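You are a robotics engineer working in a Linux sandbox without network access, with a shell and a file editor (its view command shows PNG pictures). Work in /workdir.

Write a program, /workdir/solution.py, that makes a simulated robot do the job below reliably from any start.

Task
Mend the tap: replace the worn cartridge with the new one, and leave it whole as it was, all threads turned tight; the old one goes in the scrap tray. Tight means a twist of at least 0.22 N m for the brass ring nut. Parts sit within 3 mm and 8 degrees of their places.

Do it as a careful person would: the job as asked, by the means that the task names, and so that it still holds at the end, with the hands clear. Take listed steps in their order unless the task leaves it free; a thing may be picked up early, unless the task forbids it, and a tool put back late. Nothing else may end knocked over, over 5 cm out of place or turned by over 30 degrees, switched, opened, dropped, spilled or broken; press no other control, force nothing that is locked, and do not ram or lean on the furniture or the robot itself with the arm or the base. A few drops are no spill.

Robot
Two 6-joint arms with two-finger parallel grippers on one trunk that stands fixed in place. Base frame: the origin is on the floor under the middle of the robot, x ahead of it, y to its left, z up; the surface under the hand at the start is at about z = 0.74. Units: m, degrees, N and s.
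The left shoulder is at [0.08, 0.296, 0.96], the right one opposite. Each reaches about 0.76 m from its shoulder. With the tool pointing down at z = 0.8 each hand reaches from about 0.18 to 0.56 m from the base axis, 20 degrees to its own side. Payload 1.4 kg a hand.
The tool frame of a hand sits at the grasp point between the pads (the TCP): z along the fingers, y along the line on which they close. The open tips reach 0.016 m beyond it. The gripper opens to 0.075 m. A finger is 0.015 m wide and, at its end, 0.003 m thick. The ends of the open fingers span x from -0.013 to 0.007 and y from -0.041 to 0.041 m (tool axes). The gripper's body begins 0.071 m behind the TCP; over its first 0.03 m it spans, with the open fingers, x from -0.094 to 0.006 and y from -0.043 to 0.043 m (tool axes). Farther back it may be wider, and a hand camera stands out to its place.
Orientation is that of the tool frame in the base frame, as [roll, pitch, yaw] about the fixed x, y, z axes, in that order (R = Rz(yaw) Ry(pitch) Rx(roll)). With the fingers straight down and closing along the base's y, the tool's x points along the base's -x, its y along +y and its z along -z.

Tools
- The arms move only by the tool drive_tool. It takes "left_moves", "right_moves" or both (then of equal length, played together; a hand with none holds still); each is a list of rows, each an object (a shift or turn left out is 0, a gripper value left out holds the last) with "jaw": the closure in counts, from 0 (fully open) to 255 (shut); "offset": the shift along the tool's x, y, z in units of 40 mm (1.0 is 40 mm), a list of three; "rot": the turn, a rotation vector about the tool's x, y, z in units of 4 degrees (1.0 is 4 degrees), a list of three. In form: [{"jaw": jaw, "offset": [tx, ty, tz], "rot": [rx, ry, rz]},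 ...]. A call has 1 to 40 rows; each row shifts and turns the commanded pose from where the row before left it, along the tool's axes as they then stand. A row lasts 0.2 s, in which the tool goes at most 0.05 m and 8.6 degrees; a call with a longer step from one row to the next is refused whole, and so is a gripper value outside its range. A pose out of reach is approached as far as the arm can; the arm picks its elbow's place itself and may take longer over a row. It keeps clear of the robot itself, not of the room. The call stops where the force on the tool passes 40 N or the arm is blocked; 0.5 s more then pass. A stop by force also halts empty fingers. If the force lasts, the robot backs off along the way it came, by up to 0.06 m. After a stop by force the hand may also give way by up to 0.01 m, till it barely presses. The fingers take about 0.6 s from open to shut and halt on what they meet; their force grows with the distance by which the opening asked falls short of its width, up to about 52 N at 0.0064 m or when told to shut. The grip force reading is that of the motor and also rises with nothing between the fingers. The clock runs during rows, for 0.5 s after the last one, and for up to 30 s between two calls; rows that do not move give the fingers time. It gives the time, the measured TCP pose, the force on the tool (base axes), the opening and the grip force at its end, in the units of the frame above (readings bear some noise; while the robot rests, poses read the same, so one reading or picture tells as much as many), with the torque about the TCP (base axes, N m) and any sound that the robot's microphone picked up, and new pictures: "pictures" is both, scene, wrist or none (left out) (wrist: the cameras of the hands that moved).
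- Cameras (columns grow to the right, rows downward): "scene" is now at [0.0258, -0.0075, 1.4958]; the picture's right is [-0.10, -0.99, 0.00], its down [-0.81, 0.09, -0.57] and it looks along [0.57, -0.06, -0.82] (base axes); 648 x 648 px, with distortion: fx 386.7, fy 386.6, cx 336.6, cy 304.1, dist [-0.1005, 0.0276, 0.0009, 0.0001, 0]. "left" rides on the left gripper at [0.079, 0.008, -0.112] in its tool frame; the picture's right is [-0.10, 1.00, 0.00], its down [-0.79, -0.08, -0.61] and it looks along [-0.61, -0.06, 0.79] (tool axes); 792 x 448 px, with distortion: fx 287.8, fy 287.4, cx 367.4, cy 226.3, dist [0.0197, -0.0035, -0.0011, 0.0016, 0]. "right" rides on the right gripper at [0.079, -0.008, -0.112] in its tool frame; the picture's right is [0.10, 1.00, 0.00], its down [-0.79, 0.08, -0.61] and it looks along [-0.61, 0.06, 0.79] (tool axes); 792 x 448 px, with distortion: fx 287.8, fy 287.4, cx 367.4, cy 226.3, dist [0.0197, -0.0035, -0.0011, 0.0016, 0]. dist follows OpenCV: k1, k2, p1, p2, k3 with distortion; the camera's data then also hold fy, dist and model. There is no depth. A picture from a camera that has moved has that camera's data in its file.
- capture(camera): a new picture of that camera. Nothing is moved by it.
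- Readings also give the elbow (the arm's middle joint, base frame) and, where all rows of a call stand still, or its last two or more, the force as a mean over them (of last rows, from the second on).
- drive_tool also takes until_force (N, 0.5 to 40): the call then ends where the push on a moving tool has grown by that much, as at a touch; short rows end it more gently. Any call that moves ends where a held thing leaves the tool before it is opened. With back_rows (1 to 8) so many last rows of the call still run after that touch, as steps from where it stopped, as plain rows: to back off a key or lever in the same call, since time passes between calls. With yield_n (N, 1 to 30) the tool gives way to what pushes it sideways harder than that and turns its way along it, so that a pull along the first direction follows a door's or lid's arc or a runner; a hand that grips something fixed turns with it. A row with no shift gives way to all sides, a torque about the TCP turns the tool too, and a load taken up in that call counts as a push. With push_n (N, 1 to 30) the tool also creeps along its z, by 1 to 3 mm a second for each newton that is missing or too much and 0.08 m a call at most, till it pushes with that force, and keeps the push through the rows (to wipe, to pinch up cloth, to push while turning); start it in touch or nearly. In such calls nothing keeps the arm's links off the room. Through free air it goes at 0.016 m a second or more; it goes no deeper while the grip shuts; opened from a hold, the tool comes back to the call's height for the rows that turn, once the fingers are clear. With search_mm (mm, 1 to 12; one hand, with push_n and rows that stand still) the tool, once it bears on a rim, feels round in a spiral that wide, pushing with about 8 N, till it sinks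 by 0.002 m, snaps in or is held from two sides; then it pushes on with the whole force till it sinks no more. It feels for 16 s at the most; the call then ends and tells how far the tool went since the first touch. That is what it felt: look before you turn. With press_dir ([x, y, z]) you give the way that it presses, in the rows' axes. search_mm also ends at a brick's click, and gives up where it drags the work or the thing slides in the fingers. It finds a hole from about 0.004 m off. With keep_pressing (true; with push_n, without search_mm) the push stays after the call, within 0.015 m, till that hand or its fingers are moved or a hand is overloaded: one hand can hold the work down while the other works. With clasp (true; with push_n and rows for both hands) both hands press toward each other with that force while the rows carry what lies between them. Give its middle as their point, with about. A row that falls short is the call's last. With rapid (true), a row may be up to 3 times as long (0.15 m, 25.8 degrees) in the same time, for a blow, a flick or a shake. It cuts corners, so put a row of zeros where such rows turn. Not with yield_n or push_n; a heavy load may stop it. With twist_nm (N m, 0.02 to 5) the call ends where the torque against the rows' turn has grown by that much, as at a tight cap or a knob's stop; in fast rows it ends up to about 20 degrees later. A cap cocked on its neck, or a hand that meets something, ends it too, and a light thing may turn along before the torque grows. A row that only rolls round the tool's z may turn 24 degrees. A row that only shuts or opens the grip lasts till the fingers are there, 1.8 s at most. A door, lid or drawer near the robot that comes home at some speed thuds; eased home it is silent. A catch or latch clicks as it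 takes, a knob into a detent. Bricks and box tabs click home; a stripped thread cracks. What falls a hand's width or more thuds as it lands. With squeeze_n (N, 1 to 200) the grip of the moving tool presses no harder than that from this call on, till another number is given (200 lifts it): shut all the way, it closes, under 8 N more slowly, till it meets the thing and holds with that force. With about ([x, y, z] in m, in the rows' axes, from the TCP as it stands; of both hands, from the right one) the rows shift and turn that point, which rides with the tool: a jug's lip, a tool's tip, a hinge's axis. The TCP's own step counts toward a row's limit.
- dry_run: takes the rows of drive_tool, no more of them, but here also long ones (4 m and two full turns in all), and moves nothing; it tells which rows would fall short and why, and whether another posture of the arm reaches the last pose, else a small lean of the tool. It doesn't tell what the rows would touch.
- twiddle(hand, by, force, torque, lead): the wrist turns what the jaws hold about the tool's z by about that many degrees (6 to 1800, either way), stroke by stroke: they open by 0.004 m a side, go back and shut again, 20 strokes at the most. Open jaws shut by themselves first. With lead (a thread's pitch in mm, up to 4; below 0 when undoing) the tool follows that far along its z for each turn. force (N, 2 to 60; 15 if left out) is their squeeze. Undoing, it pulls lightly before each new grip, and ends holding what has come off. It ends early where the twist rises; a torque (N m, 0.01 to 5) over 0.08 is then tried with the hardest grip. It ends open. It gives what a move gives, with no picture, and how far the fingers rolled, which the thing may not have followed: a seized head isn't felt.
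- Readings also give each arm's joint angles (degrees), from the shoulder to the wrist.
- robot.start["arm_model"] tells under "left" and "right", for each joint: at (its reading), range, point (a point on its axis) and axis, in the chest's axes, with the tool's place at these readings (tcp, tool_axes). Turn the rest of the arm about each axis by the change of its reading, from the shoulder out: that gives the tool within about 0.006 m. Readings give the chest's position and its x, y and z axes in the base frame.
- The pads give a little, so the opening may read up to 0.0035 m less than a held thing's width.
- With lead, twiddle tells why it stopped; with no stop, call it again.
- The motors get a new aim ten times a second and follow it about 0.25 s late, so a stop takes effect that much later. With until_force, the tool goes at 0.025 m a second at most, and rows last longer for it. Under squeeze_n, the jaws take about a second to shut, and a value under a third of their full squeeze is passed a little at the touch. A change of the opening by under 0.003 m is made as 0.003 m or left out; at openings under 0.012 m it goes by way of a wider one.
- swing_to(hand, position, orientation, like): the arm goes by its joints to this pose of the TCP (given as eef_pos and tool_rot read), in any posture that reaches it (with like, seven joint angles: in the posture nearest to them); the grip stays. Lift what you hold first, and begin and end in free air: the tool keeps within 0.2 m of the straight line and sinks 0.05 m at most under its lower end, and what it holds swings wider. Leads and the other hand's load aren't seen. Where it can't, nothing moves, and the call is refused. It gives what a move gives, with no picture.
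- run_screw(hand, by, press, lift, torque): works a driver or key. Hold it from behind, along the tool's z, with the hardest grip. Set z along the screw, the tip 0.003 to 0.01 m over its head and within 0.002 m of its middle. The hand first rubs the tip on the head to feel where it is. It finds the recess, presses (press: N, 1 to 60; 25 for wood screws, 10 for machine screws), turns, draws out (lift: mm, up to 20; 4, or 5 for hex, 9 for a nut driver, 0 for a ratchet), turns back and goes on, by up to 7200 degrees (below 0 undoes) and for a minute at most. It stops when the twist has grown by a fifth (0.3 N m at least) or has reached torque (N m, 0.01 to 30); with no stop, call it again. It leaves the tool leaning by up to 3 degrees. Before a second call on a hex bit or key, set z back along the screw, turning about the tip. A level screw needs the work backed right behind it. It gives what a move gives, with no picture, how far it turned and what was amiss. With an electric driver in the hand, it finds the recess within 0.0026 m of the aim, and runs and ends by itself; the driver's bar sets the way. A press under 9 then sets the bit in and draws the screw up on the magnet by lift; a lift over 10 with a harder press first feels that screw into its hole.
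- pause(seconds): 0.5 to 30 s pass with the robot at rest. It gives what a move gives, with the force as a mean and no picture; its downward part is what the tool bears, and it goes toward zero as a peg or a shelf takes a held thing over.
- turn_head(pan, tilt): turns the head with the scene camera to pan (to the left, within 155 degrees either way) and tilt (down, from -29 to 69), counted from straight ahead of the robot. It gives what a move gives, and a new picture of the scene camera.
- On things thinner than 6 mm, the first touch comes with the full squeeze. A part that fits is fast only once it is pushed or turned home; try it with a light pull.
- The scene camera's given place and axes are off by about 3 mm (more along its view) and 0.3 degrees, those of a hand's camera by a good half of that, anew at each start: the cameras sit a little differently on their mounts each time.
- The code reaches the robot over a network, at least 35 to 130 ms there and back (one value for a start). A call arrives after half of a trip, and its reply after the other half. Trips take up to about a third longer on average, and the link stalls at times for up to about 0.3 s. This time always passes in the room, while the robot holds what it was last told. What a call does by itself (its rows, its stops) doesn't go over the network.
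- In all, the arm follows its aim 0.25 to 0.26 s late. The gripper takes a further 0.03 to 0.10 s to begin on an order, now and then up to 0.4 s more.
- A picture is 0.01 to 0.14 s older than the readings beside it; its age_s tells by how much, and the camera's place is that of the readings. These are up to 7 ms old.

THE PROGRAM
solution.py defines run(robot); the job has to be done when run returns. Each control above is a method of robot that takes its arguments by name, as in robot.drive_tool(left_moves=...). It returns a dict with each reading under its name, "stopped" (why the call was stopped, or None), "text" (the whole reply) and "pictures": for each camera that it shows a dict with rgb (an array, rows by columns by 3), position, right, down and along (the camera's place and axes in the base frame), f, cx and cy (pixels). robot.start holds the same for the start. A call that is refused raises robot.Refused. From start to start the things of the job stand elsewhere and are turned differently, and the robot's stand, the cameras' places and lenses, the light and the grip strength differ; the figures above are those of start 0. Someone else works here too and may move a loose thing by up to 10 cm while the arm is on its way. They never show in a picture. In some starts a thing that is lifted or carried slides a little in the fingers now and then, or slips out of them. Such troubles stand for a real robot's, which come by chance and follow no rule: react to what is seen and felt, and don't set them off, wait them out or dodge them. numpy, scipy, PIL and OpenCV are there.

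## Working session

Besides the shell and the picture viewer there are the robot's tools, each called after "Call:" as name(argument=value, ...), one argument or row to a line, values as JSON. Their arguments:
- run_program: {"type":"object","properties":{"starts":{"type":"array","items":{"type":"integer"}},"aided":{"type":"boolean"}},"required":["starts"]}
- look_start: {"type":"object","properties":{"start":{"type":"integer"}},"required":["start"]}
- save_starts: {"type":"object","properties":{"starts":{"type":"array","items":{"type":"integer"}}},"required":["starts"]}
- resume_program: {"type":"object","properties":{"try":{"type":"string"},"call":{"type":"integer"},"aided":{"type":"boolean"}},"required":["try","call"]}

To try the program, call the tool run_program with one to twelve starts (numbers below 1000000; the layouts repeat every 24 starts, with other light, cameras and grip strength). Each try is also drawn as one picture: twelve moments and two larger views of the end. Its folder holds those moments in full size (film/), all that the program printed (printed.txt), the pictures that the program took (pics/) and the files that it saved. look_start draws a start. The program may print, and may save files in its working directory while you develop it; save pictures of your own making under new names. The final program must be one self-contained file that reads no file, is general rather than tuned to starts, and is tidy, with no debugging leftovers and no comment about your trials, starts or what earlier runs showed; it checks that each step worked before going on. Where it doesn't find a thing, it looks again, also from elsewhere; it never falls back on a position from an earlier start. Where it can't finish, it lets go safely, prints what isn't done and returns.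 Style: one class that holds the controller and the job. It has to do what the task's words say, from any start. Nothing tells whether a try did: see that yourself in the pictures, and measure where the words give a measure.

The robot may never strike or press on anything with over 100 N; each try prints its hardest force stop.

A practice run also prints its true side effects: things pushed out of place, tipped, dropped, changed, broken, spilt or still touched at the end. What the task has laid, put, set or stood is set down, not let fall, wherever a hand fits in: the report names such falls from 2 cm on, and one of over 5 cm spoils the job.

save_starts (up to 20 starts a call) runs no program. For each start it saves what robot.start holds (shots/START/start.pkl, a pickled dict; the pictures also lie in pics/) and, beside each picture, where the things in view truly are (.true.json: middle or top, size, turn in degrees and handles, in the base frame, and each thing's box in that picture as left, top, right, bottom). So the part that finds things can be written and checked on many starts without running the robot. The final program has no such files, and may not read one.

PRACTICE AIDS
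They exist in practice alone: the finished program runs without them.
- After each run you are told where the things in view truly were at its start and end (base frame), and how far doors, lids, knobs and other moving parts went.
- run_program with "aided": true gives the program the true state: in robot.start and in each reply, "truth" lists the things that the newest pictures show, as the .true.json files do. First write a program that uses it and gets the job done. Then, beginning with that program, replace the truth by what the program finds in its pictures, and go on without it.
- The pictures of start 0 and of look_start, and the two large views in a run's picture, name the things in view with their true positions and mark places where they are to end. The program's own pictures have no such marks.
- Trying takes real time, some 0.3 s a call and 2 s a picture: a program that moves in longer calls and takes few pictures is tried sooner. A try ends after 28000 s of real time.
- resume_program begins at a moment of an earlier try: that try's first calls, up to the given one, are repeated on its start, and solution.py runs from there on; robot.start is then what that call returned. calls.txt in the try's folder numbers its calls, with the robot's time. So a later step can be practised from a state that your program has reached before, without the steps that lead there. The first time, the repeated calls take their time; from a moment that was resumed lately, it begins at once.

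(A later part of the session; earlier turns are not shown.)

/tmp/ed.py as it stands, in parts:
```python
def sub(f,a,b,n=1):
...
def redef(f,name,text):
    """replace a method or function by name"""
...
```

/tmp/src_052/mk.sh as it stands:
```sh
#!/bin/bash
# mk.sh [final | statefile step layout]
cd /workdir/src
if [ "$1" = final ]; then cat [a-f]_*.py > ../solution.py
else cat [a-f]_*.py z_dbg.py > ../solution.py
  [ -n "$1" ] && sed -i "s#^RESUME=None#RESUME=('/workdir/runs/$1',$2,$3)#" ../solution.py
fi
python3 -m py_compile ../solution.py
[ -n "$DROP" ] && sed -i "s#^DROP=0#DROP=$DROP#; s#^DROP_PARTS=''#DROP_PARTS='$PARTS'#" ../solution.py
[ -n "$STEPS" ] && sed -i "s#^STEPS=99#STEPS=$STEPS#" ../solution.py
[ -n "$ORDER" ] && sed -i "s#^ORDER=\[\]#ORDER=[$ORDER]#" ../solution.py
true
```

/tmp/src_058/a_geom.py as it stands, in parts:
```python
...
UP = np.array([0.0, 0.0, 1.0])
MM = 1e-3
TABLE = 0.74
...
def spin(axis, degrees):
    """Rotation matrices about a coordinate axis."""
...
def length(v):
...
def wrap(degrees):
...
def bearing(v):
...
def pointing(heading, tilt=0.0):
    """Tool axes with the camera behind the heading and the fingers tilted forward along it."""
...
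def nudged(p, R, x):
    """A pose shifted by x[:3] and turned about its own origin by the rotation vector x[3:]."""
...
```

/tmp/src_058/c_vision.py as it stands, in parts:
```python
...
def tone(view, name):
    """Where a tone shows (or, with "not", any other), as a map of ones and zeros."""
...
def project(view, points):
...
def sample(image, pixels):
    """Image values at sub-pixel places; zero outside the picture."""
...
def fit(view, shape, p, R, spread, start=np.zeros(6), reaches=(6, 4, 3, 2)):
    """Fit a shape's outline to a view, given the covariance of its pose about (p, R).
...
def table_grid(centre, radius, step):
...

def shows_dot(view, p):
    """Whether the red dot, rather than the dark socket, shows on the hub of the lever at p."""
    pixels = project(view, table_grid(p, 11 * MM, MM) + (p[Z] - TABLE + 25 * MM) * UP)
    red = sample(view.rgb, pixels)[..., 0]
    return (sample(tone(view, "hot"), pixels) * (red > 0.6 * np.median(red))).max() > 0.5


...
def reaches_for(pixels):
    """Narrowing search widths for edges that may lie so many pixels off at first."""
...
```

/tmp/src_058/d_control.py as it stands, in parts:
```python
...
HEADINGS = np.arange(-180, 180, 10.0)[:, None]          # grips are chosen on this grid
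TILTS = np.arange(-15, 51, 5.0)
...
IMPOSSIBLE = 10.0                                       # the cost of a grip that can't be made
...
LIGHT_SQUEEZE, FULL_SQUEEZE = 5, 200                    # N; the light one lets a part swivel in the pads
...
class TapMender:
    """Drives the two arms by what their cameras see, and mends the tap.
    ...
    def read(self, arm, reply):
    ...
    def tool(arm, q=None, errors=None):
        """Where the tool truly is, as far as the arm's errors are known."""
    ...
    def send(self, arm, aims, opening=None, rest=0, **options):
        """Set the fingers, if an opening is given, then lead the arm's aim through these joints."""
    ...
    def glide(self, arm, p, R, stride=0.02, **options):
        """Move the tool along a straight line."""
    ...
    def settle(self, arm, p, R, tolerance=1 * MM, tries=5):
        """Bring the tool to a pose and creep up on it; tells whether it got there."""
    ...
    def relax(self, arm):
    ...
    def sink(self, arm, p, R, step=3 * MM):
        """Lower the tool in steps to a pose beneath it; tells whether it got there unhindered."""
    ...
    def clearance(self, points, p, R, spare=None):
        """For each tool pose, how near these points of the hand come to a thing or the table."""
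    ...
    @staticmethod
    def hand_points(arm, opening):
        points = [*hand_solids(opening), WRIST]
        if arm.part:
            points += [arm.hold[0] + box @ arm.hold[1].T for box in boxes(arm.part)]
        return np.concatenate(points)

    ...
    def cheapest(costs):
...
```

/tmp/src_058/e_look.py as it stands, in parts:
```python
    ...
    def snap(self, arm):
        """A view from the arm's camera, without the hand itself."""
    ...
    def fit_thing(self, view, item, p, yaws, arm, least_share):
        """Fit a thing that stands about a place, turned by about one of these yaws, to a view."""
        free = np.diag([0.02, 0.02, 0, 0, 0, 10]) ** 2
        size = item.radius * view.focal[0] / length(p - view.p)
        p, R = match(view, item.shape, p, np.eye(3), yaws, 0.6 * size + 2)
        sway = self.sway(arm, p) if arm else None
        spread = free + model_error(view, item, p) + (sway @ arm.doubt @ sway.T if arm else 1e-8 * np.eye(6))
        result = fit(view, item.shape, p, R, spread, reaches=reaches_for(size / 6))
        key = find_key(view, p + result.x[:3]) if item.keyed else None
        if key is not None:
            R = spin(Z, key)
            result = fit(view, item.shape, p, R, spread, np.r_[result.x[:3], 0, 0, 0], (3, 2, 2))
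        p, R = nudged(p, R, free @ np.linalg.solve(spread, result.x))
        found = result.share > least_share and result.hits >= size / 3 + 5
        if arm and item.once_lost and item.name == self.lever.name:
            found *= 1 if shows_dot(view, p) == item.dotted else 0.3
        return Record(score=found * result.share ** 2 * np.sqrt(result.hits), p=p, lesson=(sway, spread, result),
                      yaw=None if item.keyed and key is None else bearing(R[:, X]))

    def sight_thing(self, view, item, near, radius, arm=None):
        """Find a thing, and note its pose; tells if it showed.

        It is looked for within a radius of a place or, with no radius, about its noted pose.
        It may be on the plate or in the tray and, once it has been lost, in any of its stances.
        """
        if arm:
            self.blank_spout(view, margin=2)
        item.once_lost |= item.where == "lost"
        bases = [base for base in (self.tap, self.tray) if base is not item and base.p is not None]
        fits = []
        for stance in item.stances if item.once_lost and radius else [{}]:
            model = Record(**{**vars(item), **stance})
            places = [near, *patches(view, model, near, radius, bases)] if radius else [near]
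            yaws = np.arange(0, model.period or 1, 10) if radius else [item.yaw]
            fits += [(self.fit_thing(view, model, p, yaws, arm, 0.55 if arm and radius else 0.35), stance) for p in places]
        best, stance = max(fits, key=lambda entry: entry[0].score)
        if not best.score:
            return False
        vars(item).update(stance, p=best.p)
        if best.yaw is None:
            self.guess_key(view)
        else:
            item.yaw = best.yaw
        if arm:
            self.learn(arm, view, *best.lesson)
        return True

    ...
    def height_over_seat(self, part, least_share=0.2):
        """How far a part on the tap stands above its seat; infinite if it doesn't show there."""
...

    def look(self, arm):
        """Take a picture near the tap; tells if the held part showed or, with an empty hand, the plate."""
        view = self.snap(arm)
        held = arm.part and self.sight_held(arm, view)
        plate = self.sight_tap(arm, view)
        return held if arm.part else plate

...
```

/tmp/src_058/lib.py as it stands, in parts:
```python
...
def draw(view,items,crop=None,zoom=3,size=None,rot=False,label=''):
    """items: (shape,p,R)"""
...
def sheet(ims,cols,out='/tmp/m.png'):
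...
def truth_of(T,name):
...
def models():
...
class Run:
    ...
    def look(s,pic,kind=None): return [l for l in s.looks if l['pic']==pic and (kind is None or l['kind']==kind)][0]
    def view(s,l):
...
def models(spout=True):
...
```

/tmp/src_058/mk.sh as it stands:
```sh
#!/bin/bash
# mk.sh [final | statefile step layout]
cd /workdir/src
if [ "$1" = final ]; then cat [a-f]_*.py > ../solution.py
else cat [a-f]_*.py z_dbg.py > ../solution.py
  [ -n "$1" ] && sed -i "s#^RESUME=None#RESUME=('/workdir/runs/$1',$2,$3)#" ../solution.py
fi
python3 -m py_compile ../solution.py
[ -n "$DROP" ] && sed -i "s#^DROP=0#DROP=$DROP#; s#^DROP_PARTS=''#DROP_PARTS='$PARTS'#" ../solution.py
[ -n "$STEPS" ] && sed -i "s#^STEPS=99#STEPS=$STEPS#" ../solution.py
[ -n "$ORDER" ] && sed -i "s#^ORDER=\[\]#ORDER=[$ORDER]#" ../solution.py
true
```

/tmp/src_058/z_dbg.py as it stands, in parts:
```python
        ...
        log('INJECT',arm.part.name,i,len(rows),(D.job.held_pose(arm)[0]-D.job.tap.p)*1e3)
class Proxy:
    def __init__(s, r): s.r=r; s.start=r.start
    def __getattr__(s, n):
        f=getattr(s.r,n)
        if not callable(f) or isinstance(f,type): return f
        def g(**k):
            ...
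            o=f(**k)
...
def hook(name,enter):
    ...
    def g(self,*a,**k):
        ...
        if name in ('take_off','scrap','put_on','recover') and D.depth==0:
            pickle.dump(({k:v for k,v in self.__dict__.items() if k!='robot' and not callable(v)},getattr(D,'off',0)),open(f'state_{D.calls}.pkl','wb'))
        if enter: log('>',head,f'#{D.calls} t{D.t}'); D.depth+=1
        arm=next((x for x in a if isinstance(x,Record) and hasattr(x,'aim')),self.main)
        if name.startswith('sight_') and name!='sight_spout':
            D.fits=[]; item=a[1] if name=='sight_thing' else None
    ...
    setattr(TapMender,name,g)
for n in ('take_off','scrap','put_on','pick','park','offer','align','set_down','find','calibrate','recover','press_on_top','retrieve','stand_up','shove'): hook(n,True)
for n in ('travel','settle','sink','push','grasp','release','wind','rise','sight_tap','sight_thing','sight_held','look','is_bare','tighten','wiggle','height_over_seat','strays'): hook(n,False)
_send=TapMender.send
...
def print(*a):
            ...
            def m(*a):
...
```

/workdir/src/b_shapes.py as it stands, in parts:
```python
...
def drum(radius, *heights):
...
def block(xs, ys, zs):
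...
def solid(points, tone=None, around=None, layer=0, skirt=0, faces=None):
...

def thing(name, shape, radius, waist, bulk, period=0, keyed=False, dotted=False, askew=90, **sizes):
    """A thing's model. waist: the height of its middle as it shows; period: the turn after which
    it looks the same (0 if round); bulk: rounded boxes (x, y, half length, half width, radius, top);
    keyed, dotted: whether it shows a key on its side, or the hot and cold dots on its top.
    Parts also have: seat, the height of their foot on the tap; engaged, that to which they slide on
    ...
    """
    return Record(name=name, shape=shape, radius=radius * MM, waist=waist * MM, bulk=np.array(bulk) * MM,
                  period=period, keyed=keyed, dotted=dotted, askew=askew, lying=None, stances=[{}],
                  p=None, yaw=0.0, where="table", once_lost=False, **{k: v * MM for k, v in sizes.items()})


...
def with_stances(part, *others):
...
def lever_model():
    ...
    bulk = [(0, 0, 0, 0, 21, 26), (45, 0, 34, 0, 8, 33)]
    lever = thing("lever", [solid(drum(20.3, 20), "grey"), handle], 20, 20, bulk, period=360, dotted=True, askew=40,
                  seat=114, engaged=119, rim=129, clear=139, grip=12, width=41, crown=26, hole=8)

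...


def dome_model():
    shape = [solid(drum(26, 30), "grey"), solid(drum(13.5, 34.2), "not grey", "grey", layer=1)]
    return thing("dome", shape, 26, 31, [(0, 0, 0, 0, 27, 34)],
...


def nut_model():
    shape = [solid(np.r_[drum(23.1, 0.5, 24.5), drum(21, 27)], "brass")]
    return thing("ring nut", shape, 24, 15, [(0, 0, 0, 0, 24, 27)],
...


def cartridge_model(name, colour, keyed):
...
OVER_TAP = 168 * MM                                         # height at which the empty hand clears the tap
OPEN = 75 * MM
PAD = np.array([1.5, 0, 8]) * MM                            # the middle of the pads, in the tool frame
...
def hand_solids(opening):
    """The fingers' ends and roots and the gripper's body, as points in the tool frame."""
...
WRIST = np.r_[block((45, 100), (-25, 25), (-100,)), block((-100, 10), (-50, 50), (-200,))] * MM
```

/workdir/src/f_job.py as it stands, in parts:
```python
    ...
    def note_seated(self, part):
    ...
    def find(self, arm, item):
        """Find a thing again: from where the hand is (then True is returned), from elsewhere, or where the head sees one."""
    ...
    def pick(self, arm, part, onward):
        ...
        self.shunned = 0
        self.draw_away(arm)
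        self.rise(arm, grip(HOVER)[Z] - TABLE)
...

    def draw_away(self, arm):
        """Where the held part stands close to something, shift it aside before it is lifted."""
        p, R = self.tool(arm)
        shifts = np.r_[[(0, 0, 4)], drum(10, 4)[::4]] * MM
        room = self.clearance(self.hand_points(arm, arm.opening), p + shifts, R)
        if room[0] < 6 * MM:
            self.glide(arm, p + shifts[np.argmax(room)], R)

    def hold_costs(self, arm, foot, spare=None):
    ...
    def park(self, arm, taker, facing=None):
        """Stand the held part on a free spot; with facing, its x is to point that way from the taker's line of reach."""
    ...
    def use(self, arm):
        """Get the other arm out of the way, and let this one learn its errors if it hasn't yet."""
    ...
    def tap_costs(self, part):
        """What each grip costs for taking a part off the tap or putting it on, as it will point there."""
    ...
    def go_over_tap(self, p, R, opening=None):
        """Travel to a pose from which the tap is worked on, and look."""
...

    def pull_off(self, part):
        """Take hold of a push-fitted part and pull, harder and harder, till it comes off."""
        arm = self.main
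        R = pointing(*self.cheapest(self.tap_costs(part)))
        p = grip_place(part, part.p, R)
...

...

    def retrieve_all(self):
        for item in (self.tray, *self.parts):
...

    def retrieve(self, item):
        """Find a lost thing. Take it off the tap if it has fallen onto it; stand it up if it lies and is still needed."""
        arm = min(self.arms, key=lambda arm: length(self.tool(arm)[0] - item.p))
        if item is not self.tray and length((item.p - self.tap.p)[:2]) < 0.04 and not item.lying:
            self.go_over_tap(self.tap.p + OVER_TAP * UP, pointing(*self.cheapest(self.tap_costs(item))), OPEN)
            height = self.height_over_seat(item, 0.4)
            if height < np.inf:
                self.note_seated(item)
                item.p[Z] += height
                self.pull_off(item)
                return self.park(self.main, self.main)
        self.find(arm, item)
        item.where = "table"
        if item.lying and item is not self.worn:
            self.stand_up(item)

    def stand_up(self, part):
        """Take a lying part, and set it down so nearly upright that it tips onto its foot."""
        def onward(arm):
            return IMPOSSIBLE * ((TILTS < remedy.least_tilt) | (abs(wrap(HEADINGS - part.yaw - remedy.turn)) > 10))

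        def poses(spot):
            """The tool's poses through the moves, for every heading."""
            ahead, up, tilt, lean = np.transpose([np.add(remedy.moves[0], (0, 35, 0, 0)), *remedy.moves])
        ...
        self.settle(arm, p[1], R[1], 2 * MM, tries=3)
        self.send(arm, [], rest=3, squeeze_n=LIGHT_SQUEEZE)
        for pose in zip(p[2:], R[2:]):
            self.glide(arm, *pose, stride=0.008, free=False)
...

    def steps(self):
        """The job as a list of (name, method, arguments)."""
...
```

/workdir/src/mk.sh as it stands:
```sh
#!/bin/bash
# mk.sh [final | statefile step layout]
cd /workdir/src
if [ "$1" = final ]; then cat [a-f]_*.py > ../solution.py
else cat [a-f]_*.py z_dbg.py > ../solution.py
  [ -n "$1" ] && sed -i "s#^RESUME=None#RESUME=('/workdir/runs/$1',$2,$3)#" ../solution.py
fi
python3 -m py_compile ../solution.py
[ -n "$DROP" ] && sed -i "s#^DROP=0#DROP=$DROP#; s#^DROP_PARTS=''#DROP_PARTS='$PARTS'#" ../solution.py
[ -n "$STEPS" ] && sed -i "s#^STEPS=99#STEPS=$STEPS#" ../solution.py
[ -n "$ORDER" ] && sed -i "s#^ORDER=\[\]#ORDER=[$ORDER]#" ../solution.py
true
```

```bash
cd /workdir; for s in 120 121 124 125 126; do echo == $s; grep -E "sight_thing|height_over|PRINT" runs/060_start$s/log.txt | grep -E "dome|nut" | sed 's/ lead\[.*//; s/\[(.*)\]/[..]/' | grep -E "/(180|1[0-9]|[2-9][0-9])$|height_over" | cut -c1-150 | head -7; done
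```

```text
== 120
      sight_thing(dome,0.22,right) pic 24 True [..] [-119.4 -241.1 0.] -0 ERR [-3.4 -1.1 0.] yaw 0.0 tilt 0.0/180
      sight_thing(dome,0.13,left) pic 25 True [..] [-117.9 -241.5 0.] 1 ERR [-1.9 -1.5 0.] yaw 0.0 tilt 0.0/180
    sight_thing(dome,0,left) pic 26 True [..] [-119.7 -239.9 0.] -6 ERR [-3.7 0.1 0.] yaw 0.0 tilt 0.0/180
    sight_thing(dome,0,left) pic 27 True [..] [-120.6 -239.5 0.] -5 ERR [-4.6 0.5 0.] yaw 0.0 tilt 0.0/180
    height_over_seat(dome,0.4) inf [..] #92 t149.2 l p[0.7 0.5 166.] h-30 tl5.1,-0.3 w74.8 F[-3.2 1.7 -0.1] Tz-0.02
    height_over_seat(dome,0.4) inf [..] #127 t234.8 l p[3.1 -1.3 167.8] h-30 tl5.8,-0.3 w74.8 F[-5.5 1.2 -2.5] Tz0.05
    height_over_seat(dome,0.4) inf [..] #162 t320.8 l p[0.5 -2.6 166.1] h-30 tl5.7,-0.3 w74.8 F[-10.1 3.1 -1.7] Tz0.06
== 121
    height_over_seat(dome,0.4) inf [..] #216 t226.8 l p[-0.5 -1.4 167.] h-30 tl5.0,0.0 w75.0 F[-1.6 0.5 1.3] Tz0.01
    height_over_seat(dome,0.4) inf [..] #240 t278.2 l p[-4.5 -1.7 165.9] h-30 tl4.6,-1.0 w75.0 F[-6.3 2.3 -1.8] Tz0.03
    height_over_seat(dome,0.4) 13.4 [..] #264 t330.1 l p[-0.2 -4.2 169.9] h-30 tl5.0,-0.7 w75.0 F[-6.7 1.3 -0.6] Tz0.06
      sight_thing(dome,0.22,right) pic 89 True [..] [-7.6 -225.7 0.] -0 ERR [-0.6 -0.7 0.] yaw 0.0 tilt 0.0/180
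      sight_thing(ring nut,0.13,left) pic 104 True [..] [-54.8 -173.9 0.] 3 ERR [0.2 -2.9 0.] yaw 0.0 tilt 0.0/180
      sight_thing(ring nut,0.13,left) pic 105 True [..] [-55.1 -170.9 0.] -5 ERR [-0.1 0.1 0.] yaw 0.0 tilt 0.0/180
      sight_thing(ring nut,0.13,left) pic 106 True [..] [-53. -175.2 0.] 2 ERR [2. -4.2 0.] yaw 0.0 tilt 0.0/180
== 124
    height_over_seat(dome,0.4) inf [..] #87 t107.6 l p[1.9 -4.2 160.3] h-30 tl4.9,-1.3 w75.0 F[-6.1 0.5 -0.3] Tz0.04
    height_over_seat(dome,0.4) inf [..] #122 t189.7 l p[-4. -2.3 167.] h-30 tl4.6,-0.8 w75.0 F[-4. 0.7 0.6] Tz0.02
    height_over_seat(dome,0.4) inf [..] #146 t242.1 l p[-2.5 -2.7 166.1] h-30 tl4.7,-1.0 w75.0 F[0.5 1.1 0.4] Tz-0.02
    height_over_seat(dome,0.4) inf [..] #170 t294.2 l p[-2.9 -0.3 167.2] h-30 tl4.5,-0.9 w75.0 F[-7.8 0.7 -1.5] Tz-0.03
    height_over_seat(dome,0.4) inf [..] #194 t346.5 l p[-2.7 -1.6 168.5] h-30 tl4.9,-0.9 w75.0 F[-5.4 0.6 -2.1] Tz0.02
    height_over_seat(dome,0.4) inf [..] #218 t398.3 l p[-2. -0.7 170.] h-30 tl5.1,-0.8 w75.0 F[0.2 1.3 0.7] Tz0.01
    height_over_seat(dome,0.4) inf [..] #242 t450.4 l p[-1.9 -0.3 167.1] h-30 tl4.7,-0.9 w75.0 F[-4.1 0.8 -0.8] Tz-0.02
== 125
    height_over_seat(dome,0.4) inf [..] #95 t109.1 l p[-0.3 0.9 166.6] h-29 tl4.8,-0.2 w74.9 F[1. 0.4 1.3] Tz0.01
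    height_over_seat(dome,0.4) inf [..] #119 t159.6 l p[-4.6 -3.7 165.5] h-30 tl4.8,-1.2 w74.9 F[-7.3 1.3 -1.8] Tz0.07
    height_over_seat(dome,0.4) inf [..] #154 t239.1 l p[-2.6 -3.2 170.8] h-30 tl5.3,-1.1 w74.9 F[-7.2 0.8 -1.7] Tz0.01
    height_over_seat(dome,0.4) inf [..] #189 t317.4 l p[-1.1 -2.1 168.5] h-30 tl5.1,-0.8 w74.9 F[-4.1 0.8 -0.2] Tz0.06
    height_over_seat(dome,0.4) inf [..] #224 t395.5 l p[-5. -2.8 167.7] h-30 tl4.8,-1.2 w74.9 F[-5.8 1.9 -0.6] Tz0.03
    height_over_seat(dome,0.4) inf [..] #259 t473.8 l p[-0.4 -3.3 166.8] h-30 tl5.1,-0.9 w74.9 F[-5.3 2.1 -1.5] Tz0.07
    height_over_seat(dome,0.4) inf [..] #294 t551.3 l p[-1.1 -7.7 169.9] h-30 tl5.4,-1.2 w74.9 F[-7. 1. -0.9] Tz0.04
== 126
    height_over_seat(dome,0.4) inf [..] #66 t83.3 l p[1.5 0.8 165.1] h30 tl5.0,0.0 w75.0 F[-1.2 0.3 0.9] Tz0.00
    height_over_seat(dome,0.4) inf [..] #90 t135.0 l p[-5.7 -2.6 165.4] h30 tl4.0,0.4 w75.0 F[-1.7 -0.1 -0.8] Tz0.00
    height_over_seat(dome,0.4) inf [..] #114 t187.3 l p[-0.7 -2.5 165.5] h30 tl4.5,0.1 w75.0 F[-4.5 1.6 -0.5] Tz-0.04
    height_over_seat(dome,0.4) inf [..] #138 t239.3 l p[1.1 -1.4 168.5] h30 tl4.5,-0.0 w75.0 F[-6. 0.8 -0.6] Tz-0.04
    height_over_seat(dome,0.4) inf [..] #162 t291.3 l p[1.1 0.2 165.3] h30 tl4.4,0.2 w75.0 F[-9.5 -0.7 -2.3] Tz0.02
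    height_over_seat(dome,0.4) inf [..] #186 t343.6 l p[-1.5 -1. 166.4] h30 tl4.2,0.2 w75.0 F[-5.5 0.2 -1.2] Tz-0.03
    height_over_seat(dome,0.4) inf [..] #210 t395.7 l p[-4.6 -0.6 164.1] h30 tl4.1,0.4 w75.0 F[-4.5 0.8 0.6] Tz-0.03
```

```bash
cd /workdir; for s in 124 125 126; do grep -B1 -m1 "height_over_seat" runs/060_start$s/log.txt | grep -o "pic [0-9]*"; done; grep "sight_thing(ring nut.*True" runs/059_start110/log.txt | grep -o "pic [0-9]*" | tr '\n' ' '; grep "sight_thing(dome.*True" runs/059_start110/log.txt | grep -o "pic [0-9]*" | tr '\n' ' '; grep -E "sight_thing\(ring nut.*True" runs/060_start121/log.txt | grep -o "pic [0-9]*" | tr '\n' ' '; cat src/lib.py
```

```text
pic 22
pic 23
pic 16
pic 55 pic 56 pic 57 pic 70 pic 71 pic 72 pic 99 pic 100 pic 101 pic 102 pic 104 pic 105 pic 106 pic 107 pic 108 pic 109 pic 111 pic 112 pic 114 pic 115 pic 116 pic 117 pic 151 pic 152 pic 153 pic 189 pic 190 pic 191 pic 192 pic 224 pic 225 pic 226 pic 261 pic 262 pic 263 pic 294 pic 295 pic 296 pic 330 pic 331 pic 332 pic 369 pic 370 pic 371 import pickle, json, glob, time, os
for f in ('a_geom','b_shapes','c_vision'): exec(open(f'/workdir/src/{f}.py').read())
np.set_printoptions(precision=2,suppress=True,linewidth=200)
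def loadpic(f):
    d=json.load(open(f+'.json')); d['rgb']=cv2.imread(f+'.png')[:,:,::-1].copy(); return d
def draw(view,items,crop=None,zoom=3,size=None,rot=False,label=''):
    """items: (shape,p,R)"""
    im=view.rgb.astype(np.uint8).copy(); H,W=im.shape[:2]
    edge=cv2.morphologyEx(view.open,cv2.MORPH_GRADIENT,np.ones((2,2),np.uint8))>0
    im[edge]=(im[edge]*0.5+np.array([128,0,128])*0.9).astype(np.uint8)
    if crop is None: x0,y0,x1,y1=0,0,W,H
    else:
        c,h=crop; x0,y0=int(c[0]-h),int(c[1]-h); x1,y1=x0+2*int(h),y0+2*int(h)
    if size: zoom=size/(x1-x0)
    M=np.array([[zoom,0,-(x0-0.5)*zoom-0.5],[0,zoom,-(y0-0.5)*zoom-0.5]])
    im=cv2.warpAffine(im,M,(int(round((x1-x0)*zoom)),int(round((y1-y0)*zoom))),flags=cv2.INTER_CUBIC)
    f=lambda u: tuple(np.rint((M[:,:2]@u+M[:,2])*16).astype(int))
    for shape,p,R in items:
        for pc in outline(view,shape,p,R):
            off,ok=find_edges(view,pc,2)
            for u,n,o,k in zip(pc.pixels,pc.normals,off,ok):
                cv2.circle(im,f(u),20,(0,255,255) if k and abs(o)<1.2 else (255,60,60),-1,cv2.LINE_AA,4)
    if rot: im=im[::-1,::-1].copy()
    if label: cv2.putText(im,label,(3,12),0,0.42,(255,255,0),1)
    return im
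def sheet(ims,cols,out='/tmp/m.png'):
    h=max(i.shape[0] for i in ims); w=max(i.shape[1] for i in ims)
    S=np.zeros((h*((len(ims)+cols-1)//cols),w*cols,3),np.uint8)
    for k,i in enumerate(ims): S[k//cols*h:k//cols*h+i.shape[0],k%cols*w:k%cols*w+i.shape[1]]=i
    cv2.imwrite(out,S[:,:,::-1])
def tr(o,name):
    L=[t for t in o['truth'] if name in t['name'] and ('centre' in t or 'top' in t)]
    return (np.array(L[0].get('centre',L[0].get('top'))),L[0]['yaw']) if L else None
exec(''.join(open(f'/workdir/src/{f}.py').read() for f in ('d_control','e_look','f_job')))
TN={'lever':'tap lever','dome':'chrome dome','ring nut':'brass ring nut','worn cartridge':'worn cartridge','new cartridge':'new cartridge','scrap tray':'scrap tray','tap':'chrome dome'}
def truth_of(T,name):
    L=[t for t in T if t['name']==TN.get(name) and 'centre' in t]
    if not L: return None
    t=L[0]; p=np.array(t['centre']); yaw=t['yaw']; p[2]=t['foot_top_z'][0]
    if name=='lever': p=p-spin(Z,yaw)@[0.0325,0,0]
    if 'cartridge' in name: yaw-=90; p=p-spin(Z,yaw)@[0.001,0,0]
    return p,yaw,t.get('tilt')
def models():
    J=TapMender.__new__(TapMender)
    return {m.name:m for m in (tap_model(),tray_model(),lever_model(),dome_model(),nut_model(),cartridge_model("worn cartridge", "brown", keyed=False),cartridge_model("new cartridge", "blue", keyed=True))}
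class Run:
    def __init__(s,d):
        s.d=glob.glob('/workdir/runs/'+d)[0]; s.looks,s.moves=pickle.load(open(s.d+'/looks.pkl','rb'))
        s.files=sorted((f[:-4] for f in glob.glob(s.d+'/pics/*.png') if not os.path.basename(f).startswith('000')),key=lambda f:int(os.path.basename(f).split('_')[0]))
    def look(s,pic,kind=None): return [l for l in s.looks if l['pic']==pic and (kind is None or l['kind']==kind)][0]
    def view(s,l):
        J=TapMender.__new__(TapMender); arm=l['arm']; pic=loadpic(s.files[l['pic']-1])
        v=make_view(pic,*J.camera(arm)); p,R=J.tool(arm)
        for pts in hand_solids(arm.opening): blank(v,p+pts@R.T)
        return v
_models=models
def models(spout=True):
    M=_models()
    if spout: M['tap'].shape.append(solid(tubes(SPOUT, SPOUT_RADIUS + 2 * MM)[0] / MM, layer=2))
    return M
```

```bash
cd /workdir; cat > /tmp/cr.py <<'E'
# cr size half name run:pics ... : crops round the true place of a thing
exec(open('/workdir/src/lib.py').read())
import sys
size,half,name=int(sys.argv[1]),float(sys.argv[2]),sys.argv[3]; ims=[]
for s in sys.argv[4:]:
    d,ks=s.split(':'); r=Run(d)
    for k in ks.split(','):
        l=r.look(int(k)); v=r.view(l); t=truth_of(l['truth'],name)
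        if t is None: continue
        c=t[0]+l['off']+0.017*UP
        ims.append(draw(v,[],(project(v,c),half*1e-3*v.focal[0]/length(c-v.p)),size=size,rot=True,label=f'{d[-3:]}:{k} t{t[2]}'))
sheet(ims,6)
E
python3 /tmp/cr.py 190 45 dome 060_start120:24,25,26,27 060_start121:89 059_start110:70,71,72 060_start124:22 060_start125:23 060_start126:16; cp /tmp/m.png /tmp/m1.png; python3 /tmp/cr.py 190 38 "ring nut" 060_start121:104,105,106,109,115,116,117,152,153 059_start110:55,56,57; python3 -c "
import cv2,numpy as np; cv2.imwrite('/tmp/m.png',np.vstack([cv2.imread('/tmp/m1.png'),cv2.imread('/tmp/m.png')]))"
```

```text
(no output)
```

View /tmp/m.png

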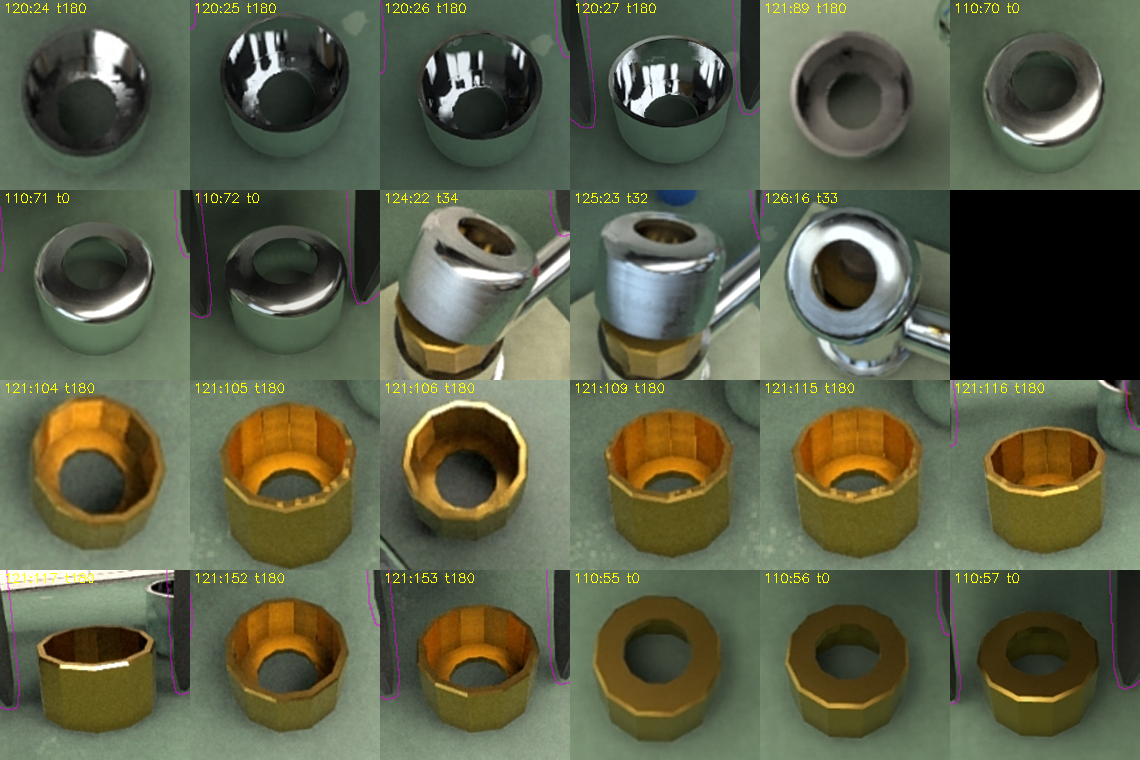

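```bash
cd /workdir; cp -r src /tmp/src_060; python3 - <<'E'
exec(open('/tmp/ed.py').read())
sub('c_vision.py','''def shows_dot(view, p):
    """Whether the red dot, rather than the dark socket, shows on the hub of the lever at p."""''','''def shows_lid(view, part, p):
    """Whether a cup with a hole in its lid has the lid on top; None if this view can't tell.

    Upside down, the table shows through the hole where the near side of the lid would be.
    """
    hole = table_grid(p, 10 * MM, MM).reshape(-1, 3) + (p[Z] - TABLE + 2 * MM) * UP
    crossing = hole + (view.p - hole) * (part.bulk[0, -1] - 2 * MM) / (view.p - hole)[:, Z:]
    radius = length((crossing - p)[:, :2])
    pixels = project(view, hole[(length((hole - p)[:, :2]) < 10 * MM) & (radius > 15 * MM) & (radius < part.radius - 5 * MM)])
    if len(pixels) < 15 or sample(view.open, pixels).mean() < 0.8:
        return None
    return sample(tone(view, part.shape[0].tone), pixels).mean() > 0.5


def shows_dot(view, part, p):
    """Whether the red dot, rather than the dark socket, shows on the hub of the lever at p."""''')
E
cat > /tmp/t20.py <<'E'
exec(open('/workdir/src/lib.py').read())
import sys,collections
M=models(); J=TapMender.__new__(TapMender); J.lever=M['lever']
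inv={'dome':[solid(drum(26,33),'grey')],'ring nut':M['ring nut'].shape}
for pat in sys.argv[1:]:
  for d in sorted(glob.glob('/workdir/runs/'+pat)):
    r=Run(os.path.basename(d)); out=collections.defaultdict(list)
    for l in r.looks:
        if l['kind']!='sight_thing' or l['arm'] is None or l['item'].name not in inv or not l['args'][1]: continue
        t=truth_of(l['truth'],l['item'].name)
        if t is None or t[0][2]>0.745 or t[0][2]<0.7: continue
        v=r.view(l); it=M[l['item'].name]; it.once_lost=False; p0=t[0]+l['off']; p0[2]=TABLE
        a=J.fit_thing(v,it,p0,[0],l['arm'],0.55); it2=Record(**{**vars(it),'shape':inv[it.name]}); b=J.fit_thing(v,it2,p0,[0],l['arm'],0.55)
        if not (a.score or b.score): continue
        s=[shows_lid(v,it,x.p) for x in (a,b)]
        out[it.name,round(t[2])].append(''.join('-' if x is None else 'UI'[1-int(x)] for x in s)+(f'{a.score:.0f}/{b.score:.0f}' if it.name=='dome' else ''))
    print(d[-11:],*(f'{k}: {" ".join(v)}' for k,v in out.items()),sep=' | ')
E
python3 /tmp/t20.py '060*' '059*' '048*' | cut -c1-330
```

```text
60_start120 | ('dome', 180): II0/1 II0/4 II0/2 II2/5 II2/4
60_start121 | ('dome', 0): UU6/6 UU6/5 | ('dome', 180): --0/2 --0/2 UI0/1 UI0/1 II0/2 II0/2 II0/2 --3/5 | ('ring nut', 180): II II II II II II II II II II II II II II II
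60_start122 | ('dome', 0): UU4/3 UU2/2 UU4/5 --6/6 UU6/5 UU5/5
60_start123 | ('dome', 0): UU5/6 UU4/4
60_start124 | ('dome', 0): UU5/3 UU5/5
60_start125 | ('dome', 0): UU5/5
60_start126
60_start127
59_start108 | ('ring nut', 0): UU | ('dome', 0): UU5/5
59_start109 | ('ring nut', 0): UU | ('dome', 0): UU4/5
59_start110 | ('ring nut', 0): UU | ('dome', 0): UU5/4
59_start111 | ('ring nut', 0): UU | ('dome', 0): UU4/3
59_start112 | ('ring nut', 0): UU | ('dome', 0): UU6/5
59_start113 | ('ring nut', 0): UU | ('dome', 0): UU5/4
59_start114 | ('ring nut', 0): UU | ('dome', 0): UU4/4
59_start115 | ('ring nut', 0): UU | ('dome', 0): UU6/6
59_start116 | ('ring nut', 0): UU | ('dome', 0): UU6/4
59_start117 | ('ring nut', 0): UU | ('dome', 0): UU5/6
59_start118 | ('ring nut', 0): UU | ('dome', 0): UU5/5
59_start119 | ('ring nut', 0): UU | ('dome', 0): UU5/4
48_start100 | ('ring nut', 0): UU | ('dome', 0): UU5/5
48_start101 | ('ring nut', 0): UU | ('dome', 0): UU6/5
048_start70 | ('ring nut', 0): UU | ('dome', 0): UU4/4
048_start84 | ('ring nut', 0): UU | ('dome', 0): UU5/4
048_start86 | ('ring nut', 0): UU | ('dome', 0): UU6/5
048_start89 | ('ring nut', 0): -- UU | ('dome', 0): UU6/3 UU6/6
048_start90 | ('ring nut', 0): UU | ('dome', 0): UU5/5
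048_start93 | ('ring nut', 0): UU | ('dome', 0): UU5/5
048_start95 | ('ring nut', 0): UU | ('dome', 0): UU6/5
048_start96 | ('ring nut', 0): UU UU | ('dome', 0): UU5/5
048_start97 | ('ring nut', 0): UU | ('dome', 0): UU5/5
048_start98 | ('ring nut', 0): UU | ('dome', 0): UU6/5
```

```bash
cd /workdir; python3 - <<'E'
exec(open('/tmp/ed.py').read())
# shapes
sub('b_shapes.py',"keyed=False, dotted=False, askew=90, **sizes):","keyed=False, sign=None, askew=90, **sizes):")
sub('b_shapes.py',"keyed, dotted: whether it shows a key on its side, or the hot and cold dots on its top.","keyed: whether it shows a key on its side; sign: a test of whether it is the right way up.")
sub('b_shapes.py',"keyed=keyed, dotted=dotted,","keyed=keyed, sign=sign,")
sub('b_shapes.py',"period=360, dotted=True, askew=40,","period=360, sign=shows_dot, askew=40,")
redef('b_shapes.py','stance','''def stance(shape, waist, bulk, grip, width, askew, turn, least_tilt, moves, regrip=False):
    """A way in which a part may lie after a fall, with the remedy for it: the hand takes it with its heading
    turned from the part's x, and with the least tilt or more; then, over a free spot, the pads go through
    the moves (how far ahead of the spot, how high, the change of tilt, and the lean to the right).
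    With regrip, the part is laid down after the first move, and taken anew after the second.
    """
    remedy = Record(turn=turn, least_tilt=least_tilt, moves=moves, regrip=regrip)
    return dict(shape=shape, waist=waist * MM, bulk=np.array(bulk) * MM, grip=grip * MM, width=width * MM,
                askew=askew, period=0 if turn is None else 360, keyed=False, lying=remedy)


def upside_down(cup, shape):
    """The stance of a cup on its lid, which takes two quarter turns to put right."""
    moves = [(0, 36, -82, 0), (0, 26, 0, 0), (0, 35, -70, 0)]
    return stance(shape, cup.waist / MM, cup.bulk / MM, 16, cup.width / MM, 90, None, 45, moves, regrip=True)
''')
redef('b_shapes.py','dome_model','''def dome_model():
    hole = solid(drum(13.5, 34.2), "not grey", "grey", layer=1)
    dome = thing("dome", [solid(drum(26, 30), "grey"), hole], 26, 31, [(0, 0, 0, 0, 27, 34)], sign=shows_lid,
                 seat=75, engaged=83, rim=103, clear=139, grip=12, width=52.5, crown=34, hole=31)
    dome.cocked = [solid(np.r_[drum(26.3, 0, 29), drum(22, 34)], "grey"), hole]
    return with_stances(dome, upside_down(dome, [solid(drum(26, 33), "grey")]))
''')
redef('b_shapes.py','nut_model','''def nut_model():
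    shape = [solid(np.r_[drum(23.1, 0.5, 24.5), drum(21, 27)], "brass")]
    nut = thing("ring nut", shape, 24, 15, [(0, 0, 0, 0, 24, 27)], sign=shows_lid,
                seat=76, engaged=86, rim=98, clear=139, grip=12, width=46)
    return with_stances(nut, upside_down(nut, shape))
''')
# looking
sub('e_look.py','''        if arm and item.once_lost and item.name == self.lever.name:
            found *= 1 if shows_dot(view, p) == item.dotted else 0.3
''','')
sub('e_look.py','''        best, stance = max(fits, key''','''        for found, stance in fits:
            if arm and item.sign and stance:
                upright = item.sign(view, item, found.p)
                if (not item.lying if upright is None else upright) == bool(stance["lying"]):
                    found.score *= 0.3
        best, stance = max(fits, key''')
sub('e_look.py','''    def look(self, arm):''','''    def sight_cocked(self, view):
        """Find the dome where it hangs cocked on the cartridge's stem; its yaw is then the way it leans."""
        spread = np.diag([3 * MM, 3 * MM, 3 * MM, 6, 6, 1]) ** 2
        poses = [(self.tap.p + 97 * MM * UP, spin(Z, lean) @ spin(Y, 30)) for lean in range(0, 360, 30)]
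        fits = [(fit(view, self.dome.cocked, *pose, spread, reaches=reaches_for(12)), pose) for pose in poses]
        best, pose = max(fits, key=lambda entry: entry[0].share)
        p, R = nudged(*pose, best.x)
        self.last=best,p,R
        if best.share > 0.5:
            self.dome.p, self.dome.yaw = p + R @ (self.dome.crown / 2 * UP) - self.dome.grip * UP, bearing(R @ UP)
        return best.share > 0.5

    def look(self, arm):''')
E
cat > /tmp/t21.py <<'E'
exec(open('/workdir/src/lib.py').read())
import sys,collections,re
M=models(); J=TapMender.__new__(TapMender); J.dome=M['dome']; ims=[]
for pat in sys.argv[1:]:
  for d in sorted(glob.glob('/workdir/runs/'+pat)):
    r=Run(os.path.basename(d)); out=[]; n=0
    for l in r.looks:
        if l['kind']!='sight_tap' or l['arm'].part or not l['arm'].calibrated: continue
        J.tap=l['tap']; p=J.tool(l['arm'])[0]-J.tap.p
        if length(p[:2])>0.015 or abs(p[2]-0.168)>0.012 or l['arm'].opening<0.06: continue
        t=truth_of(l['truth'],'dome'); on=t is not None and length((t[0]+l['off']-J.tap.p)[:2])<0.03
        if on and t[2]<5: continue
        n+=1
        if n>4 and on or n%2 and not on: continue
        v=r.view(l); J.sight_cocked(v); b,p,R=J.last
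        T=[x for x in l['truth'] if x['name']=='chrome dome']
        out.append(f'{b.share:.2f}'+(f'(t{t[2]} {np.degrees(np.arccos(R[2,2])):.0f} b{bearing(R@UP):.0f} e{np.round((p+R@(0.017*UP)-l["off"]-T[0]["centre"])*1e3)})' if on else ''))
        if on and len(ims)<12 and n%2: ims.append(draw(v,[(J.dome.cocked,p,R)],(project(v,p+0.017*UP),80),size=190,rot=True))
    print(d[-11:],*out[:8])
sheet(ims,6)
E
python3 /tmp/t21.py '060*' '059_start11[0-5]' | cut -c1-260
```

```text
60_start120 0.49(t180 29 b-40 e[ 12.  -7. -12.]) 0.51(t180 29 b-42 e[13. -8. -9.]) 0.47(t180 29 b-40 e[ 13.  -8. -10.]) 0.57(t180 30 b-38 e[ 12.  -8. -10.])
60_start121 0.67(t15 22 b157 e[ 5. -3. -7.]) 0.71(t15 23 b158 e[ 6. -3. -7.]) 0.72(t15 19 b130 e[ 6. -5. -9.]) 0.65(t15 23 b156 e[ 5. -3. -7.]) 0.22
60_start122
60_start123
60_start124 0.41(t34 32 b-76 e[-3.  1. -1.]) 0.38(t34 32 b-74 e[-2.  1.  1.]) 0.40(t34 32 b-74 e[-2.  1.  0.]) 0.42(t34 32 b-72 e[-3.  1.  0.])
60_start125 0.60(t32 32 b-51 e[ 0.  2. -1.]) 0.59(t32 32 b-51 e[ 0.  2. -1.]) 0.57(t32 32 b-51 e[-0.  2. -1.]) 0.60(t32 32 b-51 e[ 0.  2. -1.])
60_start126 0.74(t33 33 b-170 e[  4.   3. -10.]) 0.79(t33 33 b-170 e[  5.   3. -10.]) 0.75(t33 33 b-170 e[  5.   2. -10.]) 0.72(t33 33 b-169 e[  8.   4. -13.])
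60_start127
59_start110
59_start111
59_start112
59_start113
59_start114
59_start115
```

View /tmp/m.png

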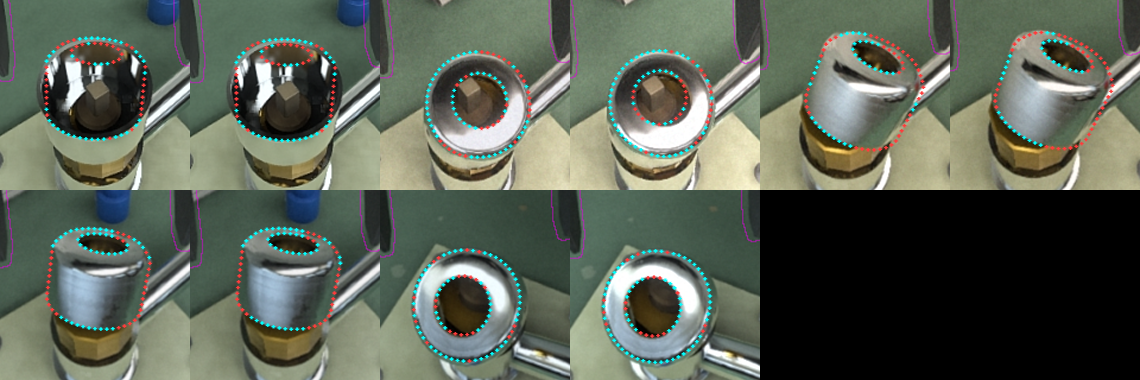

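```bash
cd /workdir; python3 - <<'E'
exec(open('/tmp/ed.py').read())
sub('e_look.py',"np.diag([3 * MM, 3 * MM, 3 * MM, 6, 6, 1])","np.diag([3 * MM, 3 * MM, 0.5 * MM, 6, 6, 1])")
E
sed -i 's/if n>4 and on or n%2 and not on: continue/if n>2 and on or n>4: continue/; s/abs(p\[2\]-0.168)>0.012 or l\[.arm.\].opening<0.06/abs(p[2]-0.168)>0.015/' /tmp/t21.py; python3 /tmp/t21.py '060*' '059*' '048*' | cut -c1-160
```

```text
60_start120 0.46(t180 32 b-53 e[11. -6. -9.]) 0.49(t180 30 b-37 e[13. -7. -9.])
60_start121 0.53(t15 29 b161 e[ 4. -2. -2.]) 0.56(t15 28 b162 e[ 4. -2. -1.])
60_start122 0.14
60_start123
60_start124 0.42(t34 33 b-77 e[-2.  1. -1.]) 0.36(t34 33 b-73 e[-1.  1. -1.])
60_start125 0.59(t32 32 b-51 e[ 0.  2. -1.]) 0.59(t32 32 b-51 e[-0.  2. -1.])
60_start126 0.53(t33 42 b-177 e[ 3.  0. -2.]) 0.58(t33 40 b-172 e[ 3.  1. -2.])
60_start127
59_start108 0.10 0.10
59_start109 0.10 0.09
59_start110 0.09 0.08
59_start111 0.09 0.10
59_start112 0.11 0.12
59_start113 0.09 0.13
59_start114 0.11 0.08
59_start115 0.11 0.09
59_start116 0.10 0.08
59_start117 0.10 0.08
59_start118 0.09 0.08
59_start119 0.11 0.08
48_start100 0.09 0.10
48_start101 0.09 0.10
048_start70 0.08 0.13
048_start84 0.09 0.10
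048_start86 0.09 0.09
048_start89 0.10 0.13
048_start90 0.10 0.09
048_start93 0.10 0.06 0.07 0.09
048_start95 0.08 0.09
048_start96 0.09 0.13
048_start97 0.08 0.10
048_start98 0.11 0.10
```

```bash
cd /workdir; python3 - <<'E'
exec(open('/tmp/ed.py').read())
redef('e_look.py','sight_cocked','''    def sight_cocked(self, dome):
        """Find the dome where it hangs cocked on the cartridge's stem, and note the way it leans as its yaw."""
        view = self.snap(self.main)
        spread = np.diag([3 * MM, 3 * MM, 0.5 * MM, 6, 6, 1]) ** 2
        poses = [(self.tap.p + 97 * MM * UP, spin(Z, lean) @ spin(Y, 30)) for lean in range(0, 360, 30)]
        fits = [(fit(view, dome.cocked, *pose, spread, reaches=reaches_for(12)), pose) for pose in poses]
        best, pose = max(fits, key=lambda entry: entry[0].share)
        if best.share < 0.3:
            return False
        p, R = nudged(*pose, best.x)
        dome.p, dome.yaw, dome.where = p + R @ (dome.crown / 2 * UP) - dome.grip * UP, bearing(R @ UP), "tap"
        return True
''')
sub('e_look.py','''        item.once_lost |= item.where == "lost"
''','')
sub('f_job.py','''    def pull_off(self, part):
        """Take hold of a push-fitted part and pull, harder and harder, till it comes off."""
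        arm = self.main
        R = pointing(*self.cheapest(self.tap_costs(part)))''','''    def pull_off(self, part, extra_costs=0):
        """Take hold of a push-fitted part and pull, harder and harder, till it comes off."""
        arm = self.main
        R = pointing(*self.cheapest(self.tap_costs(part) + extra_costs))''')
redef('f_job.py','retrieve','''    def retrieve(self, item):
        """Find a lost thing, take it off the tap if it has fallen onto it, and stand it up if need be."""
        item.once_lost = True
        if item is not self.tray and not item.lying and length((item.p - self.tap.p)[:2]) < 0.06 and self.unperch(item):
            return self.park(self.main, self.main)
        self.find(min(self.arms, key=lambda arm: length(self.tool(arm)[0] - item.p)), item)
        item.where = "table"
        if item.lying and item is not self.worn:
            self.stand_up(item)

    def unperch(self, part):
        """Look for a fallen part on top of the tap and, if it is there, lift it off."""
        self.use(self.main)
        self.go_over_tap(self.tap.p + OVER_TAP * UP, pointing(*self.cheapest(self.tap_costs(part))), OPEN)
        height = self.height_over_seat(part, 0.4)
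        if height < np.inf:
            self.note_seated(part)
            part.p[Z] += height
            self.pull_off(part)
        elif part is self.dome and self.sight_cocked(part):
            self.pull_off(part, 3 * abs(np.sin(np.radians(HEADINGS - part.yaw))))
        return self.main.part is part
''')
sub('f_job.py','''            return IMPOSSIBLE * ((TILTS < remedy.least_tilt) | (abs(wrap(HEADINGS - part.yaw - remedy.turn)) > 10))
''','''            askew = 0 * HEADINGS if remedy.turn is None else abs(wrap(HEADINGS - part.yaw - remedy.turn))
            return IMPOSSIBLE * ((TILTS < remedy.least_tilt) | (askew > 10))
''')
sub('f_job.py','''        self.send(arm, [], rest=3, squeeze_n=LIGHT_SQUEEZE)
''','''        if remedy.regrip:
            self.regrip(arm, R[2])
        self.send(arm, [], rest=3, squeeze_n=LIGHT_SQUEEZE)
''')
sub('f_job.py','''    def steps(self):''','''    def regrip(self, arm, R):
        """Lay the held part down, swing the hand about it to these axes, and take it again.

        The fingers open only a little, so that a round part can't roll away.
        """
        part = arm.part
        p, axes = self.tool(arm)
        self.sink(arm, p - 20 * MM * UP, axes)
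        self.relax(arm)
        p, axes = self.tool(arm)
        arm.part, part.where, part.p = None, "lost", np.r_[p[:2], TABLE]
        self.send(arm, [], opening=part.width + 10 * MM)
        self.settle(arm, p + (axes - R) @ PAD, R, 2 * MM, tries=3)
        arm.part, part.where = part, "hand"
        self.send(arm, [], opening=0, rest=1)

    def steps(self):''')
# no bar may pass between the fingers; parts are drawn out from under the spout
sub('d_control.py',"points = [*hand_solids(opening), WRIST]","points = [*hand_solids(opening), WRIST, block((0,), np.linspace(-0.5, 0.5, 5) * opening, (-0.03,))]")
sub('d_control.py','''    def hand_points(arm, opening):
''','''    def hand_points(arm, opening):
        """Points that outline the hand, the gap between its fingers and what it holds."""
''')
redef('f_job.py','draw_away','''    def draw_away(self, arm):
        """Where the held part stands close to something or under the spout, shift it aside before it is lifted."""
        p, R = self.tool(arm)
        shifts = np.concatenate([[(0, 0, 4)], *(drum(radius, 4)[::4] for radius in (10, 20, 30))]) * MM
        room = self.clearance(self.hand_points(arm, arm.opening), p + shifts, R)
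        if room[0] < 6 * MM:
            self.glide(arm, p + shifts[np.argmax(np.minimum(room, 0.015) - 0.3 * length(shifts))], R)
''')
sub('z_dbg.py',"'stand_up',","'stand_up','regrip','unperch',")
sub('z_dbg.py',"'height_over_seat','strays')","'height_over_seat','strays','sight_cocked')")
sub('z_dbg.py',"if name.startswith('sight_') and name!='sight_spout':","if name.startswith('sight_') and name not in ('sight_spout','sight_cocked'):")
E
grep -n "^> " runs/060_start120/log.txt | head -8;  grep -n "^> " runs/060_start121/log.txt | sed -n 7,18p; for s in 122 124 125 126; do grep -m1 "^> recover" runs/060_start$s/log.txt; done; grep "^> recover" runs/060_start124/log.txt | head -2
```

```text
6:> calibrate(left,3) #3 t9.1
13:> take_off(lever) #9 t22.3
42:> take_off(dome) #41 t57.2
62:> recover() #54 t74.0
88:> take_off(dome) #77 t127.2
89:> put_on(dome) #77 t127.2
106:> recover() #87 t144.1
157:> recover() #122 t227.3
180:> take_off(dome) #197 t208.2
196:> recover() #211 t222.6
231:> recover() #235 t270.7
266:> recover() #259 t322.6
292:> recover() #279 t346.0
324:> take_off(dome) #308 t415.5
325:> take_off(ring nut) #308 t415.5
378:> recover() #361 t537.8
388:> take_off(ring nut) #366 t542.5
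389:> put_on(ring nut) #366 t542.5
407:> recover() #386 t565.0
413:> put_on(ring nut) #389 t567.0
> recover() #53 t70.3
> recover() #56 t76.8
> recover() #90 t105.0
> recover() #60 t77.7
> recover() #56 t76.8
> recover() #81 t101.6
```

```bash
cd /workdir; python3 - <<'E'
exec(open('/tmp/ed.py').read())
sub('z_dbg.py',"class Proxy:","""class Pk(pickle.Pickler):
    def reducer_override(s,o): return (type(None),()) if getattr(o,'__name__','').startswith('shows_') else NotImplemented
def dump(o,f): Pk(f).dump(o)
class Proxy:""")
sub('z_dbg.py',"pickle.dump(","dump(",0)
E
STEPS=1 src/mk.sh 060_start120/state_54.pkl 7 0,1
```

```text
(no output)
```

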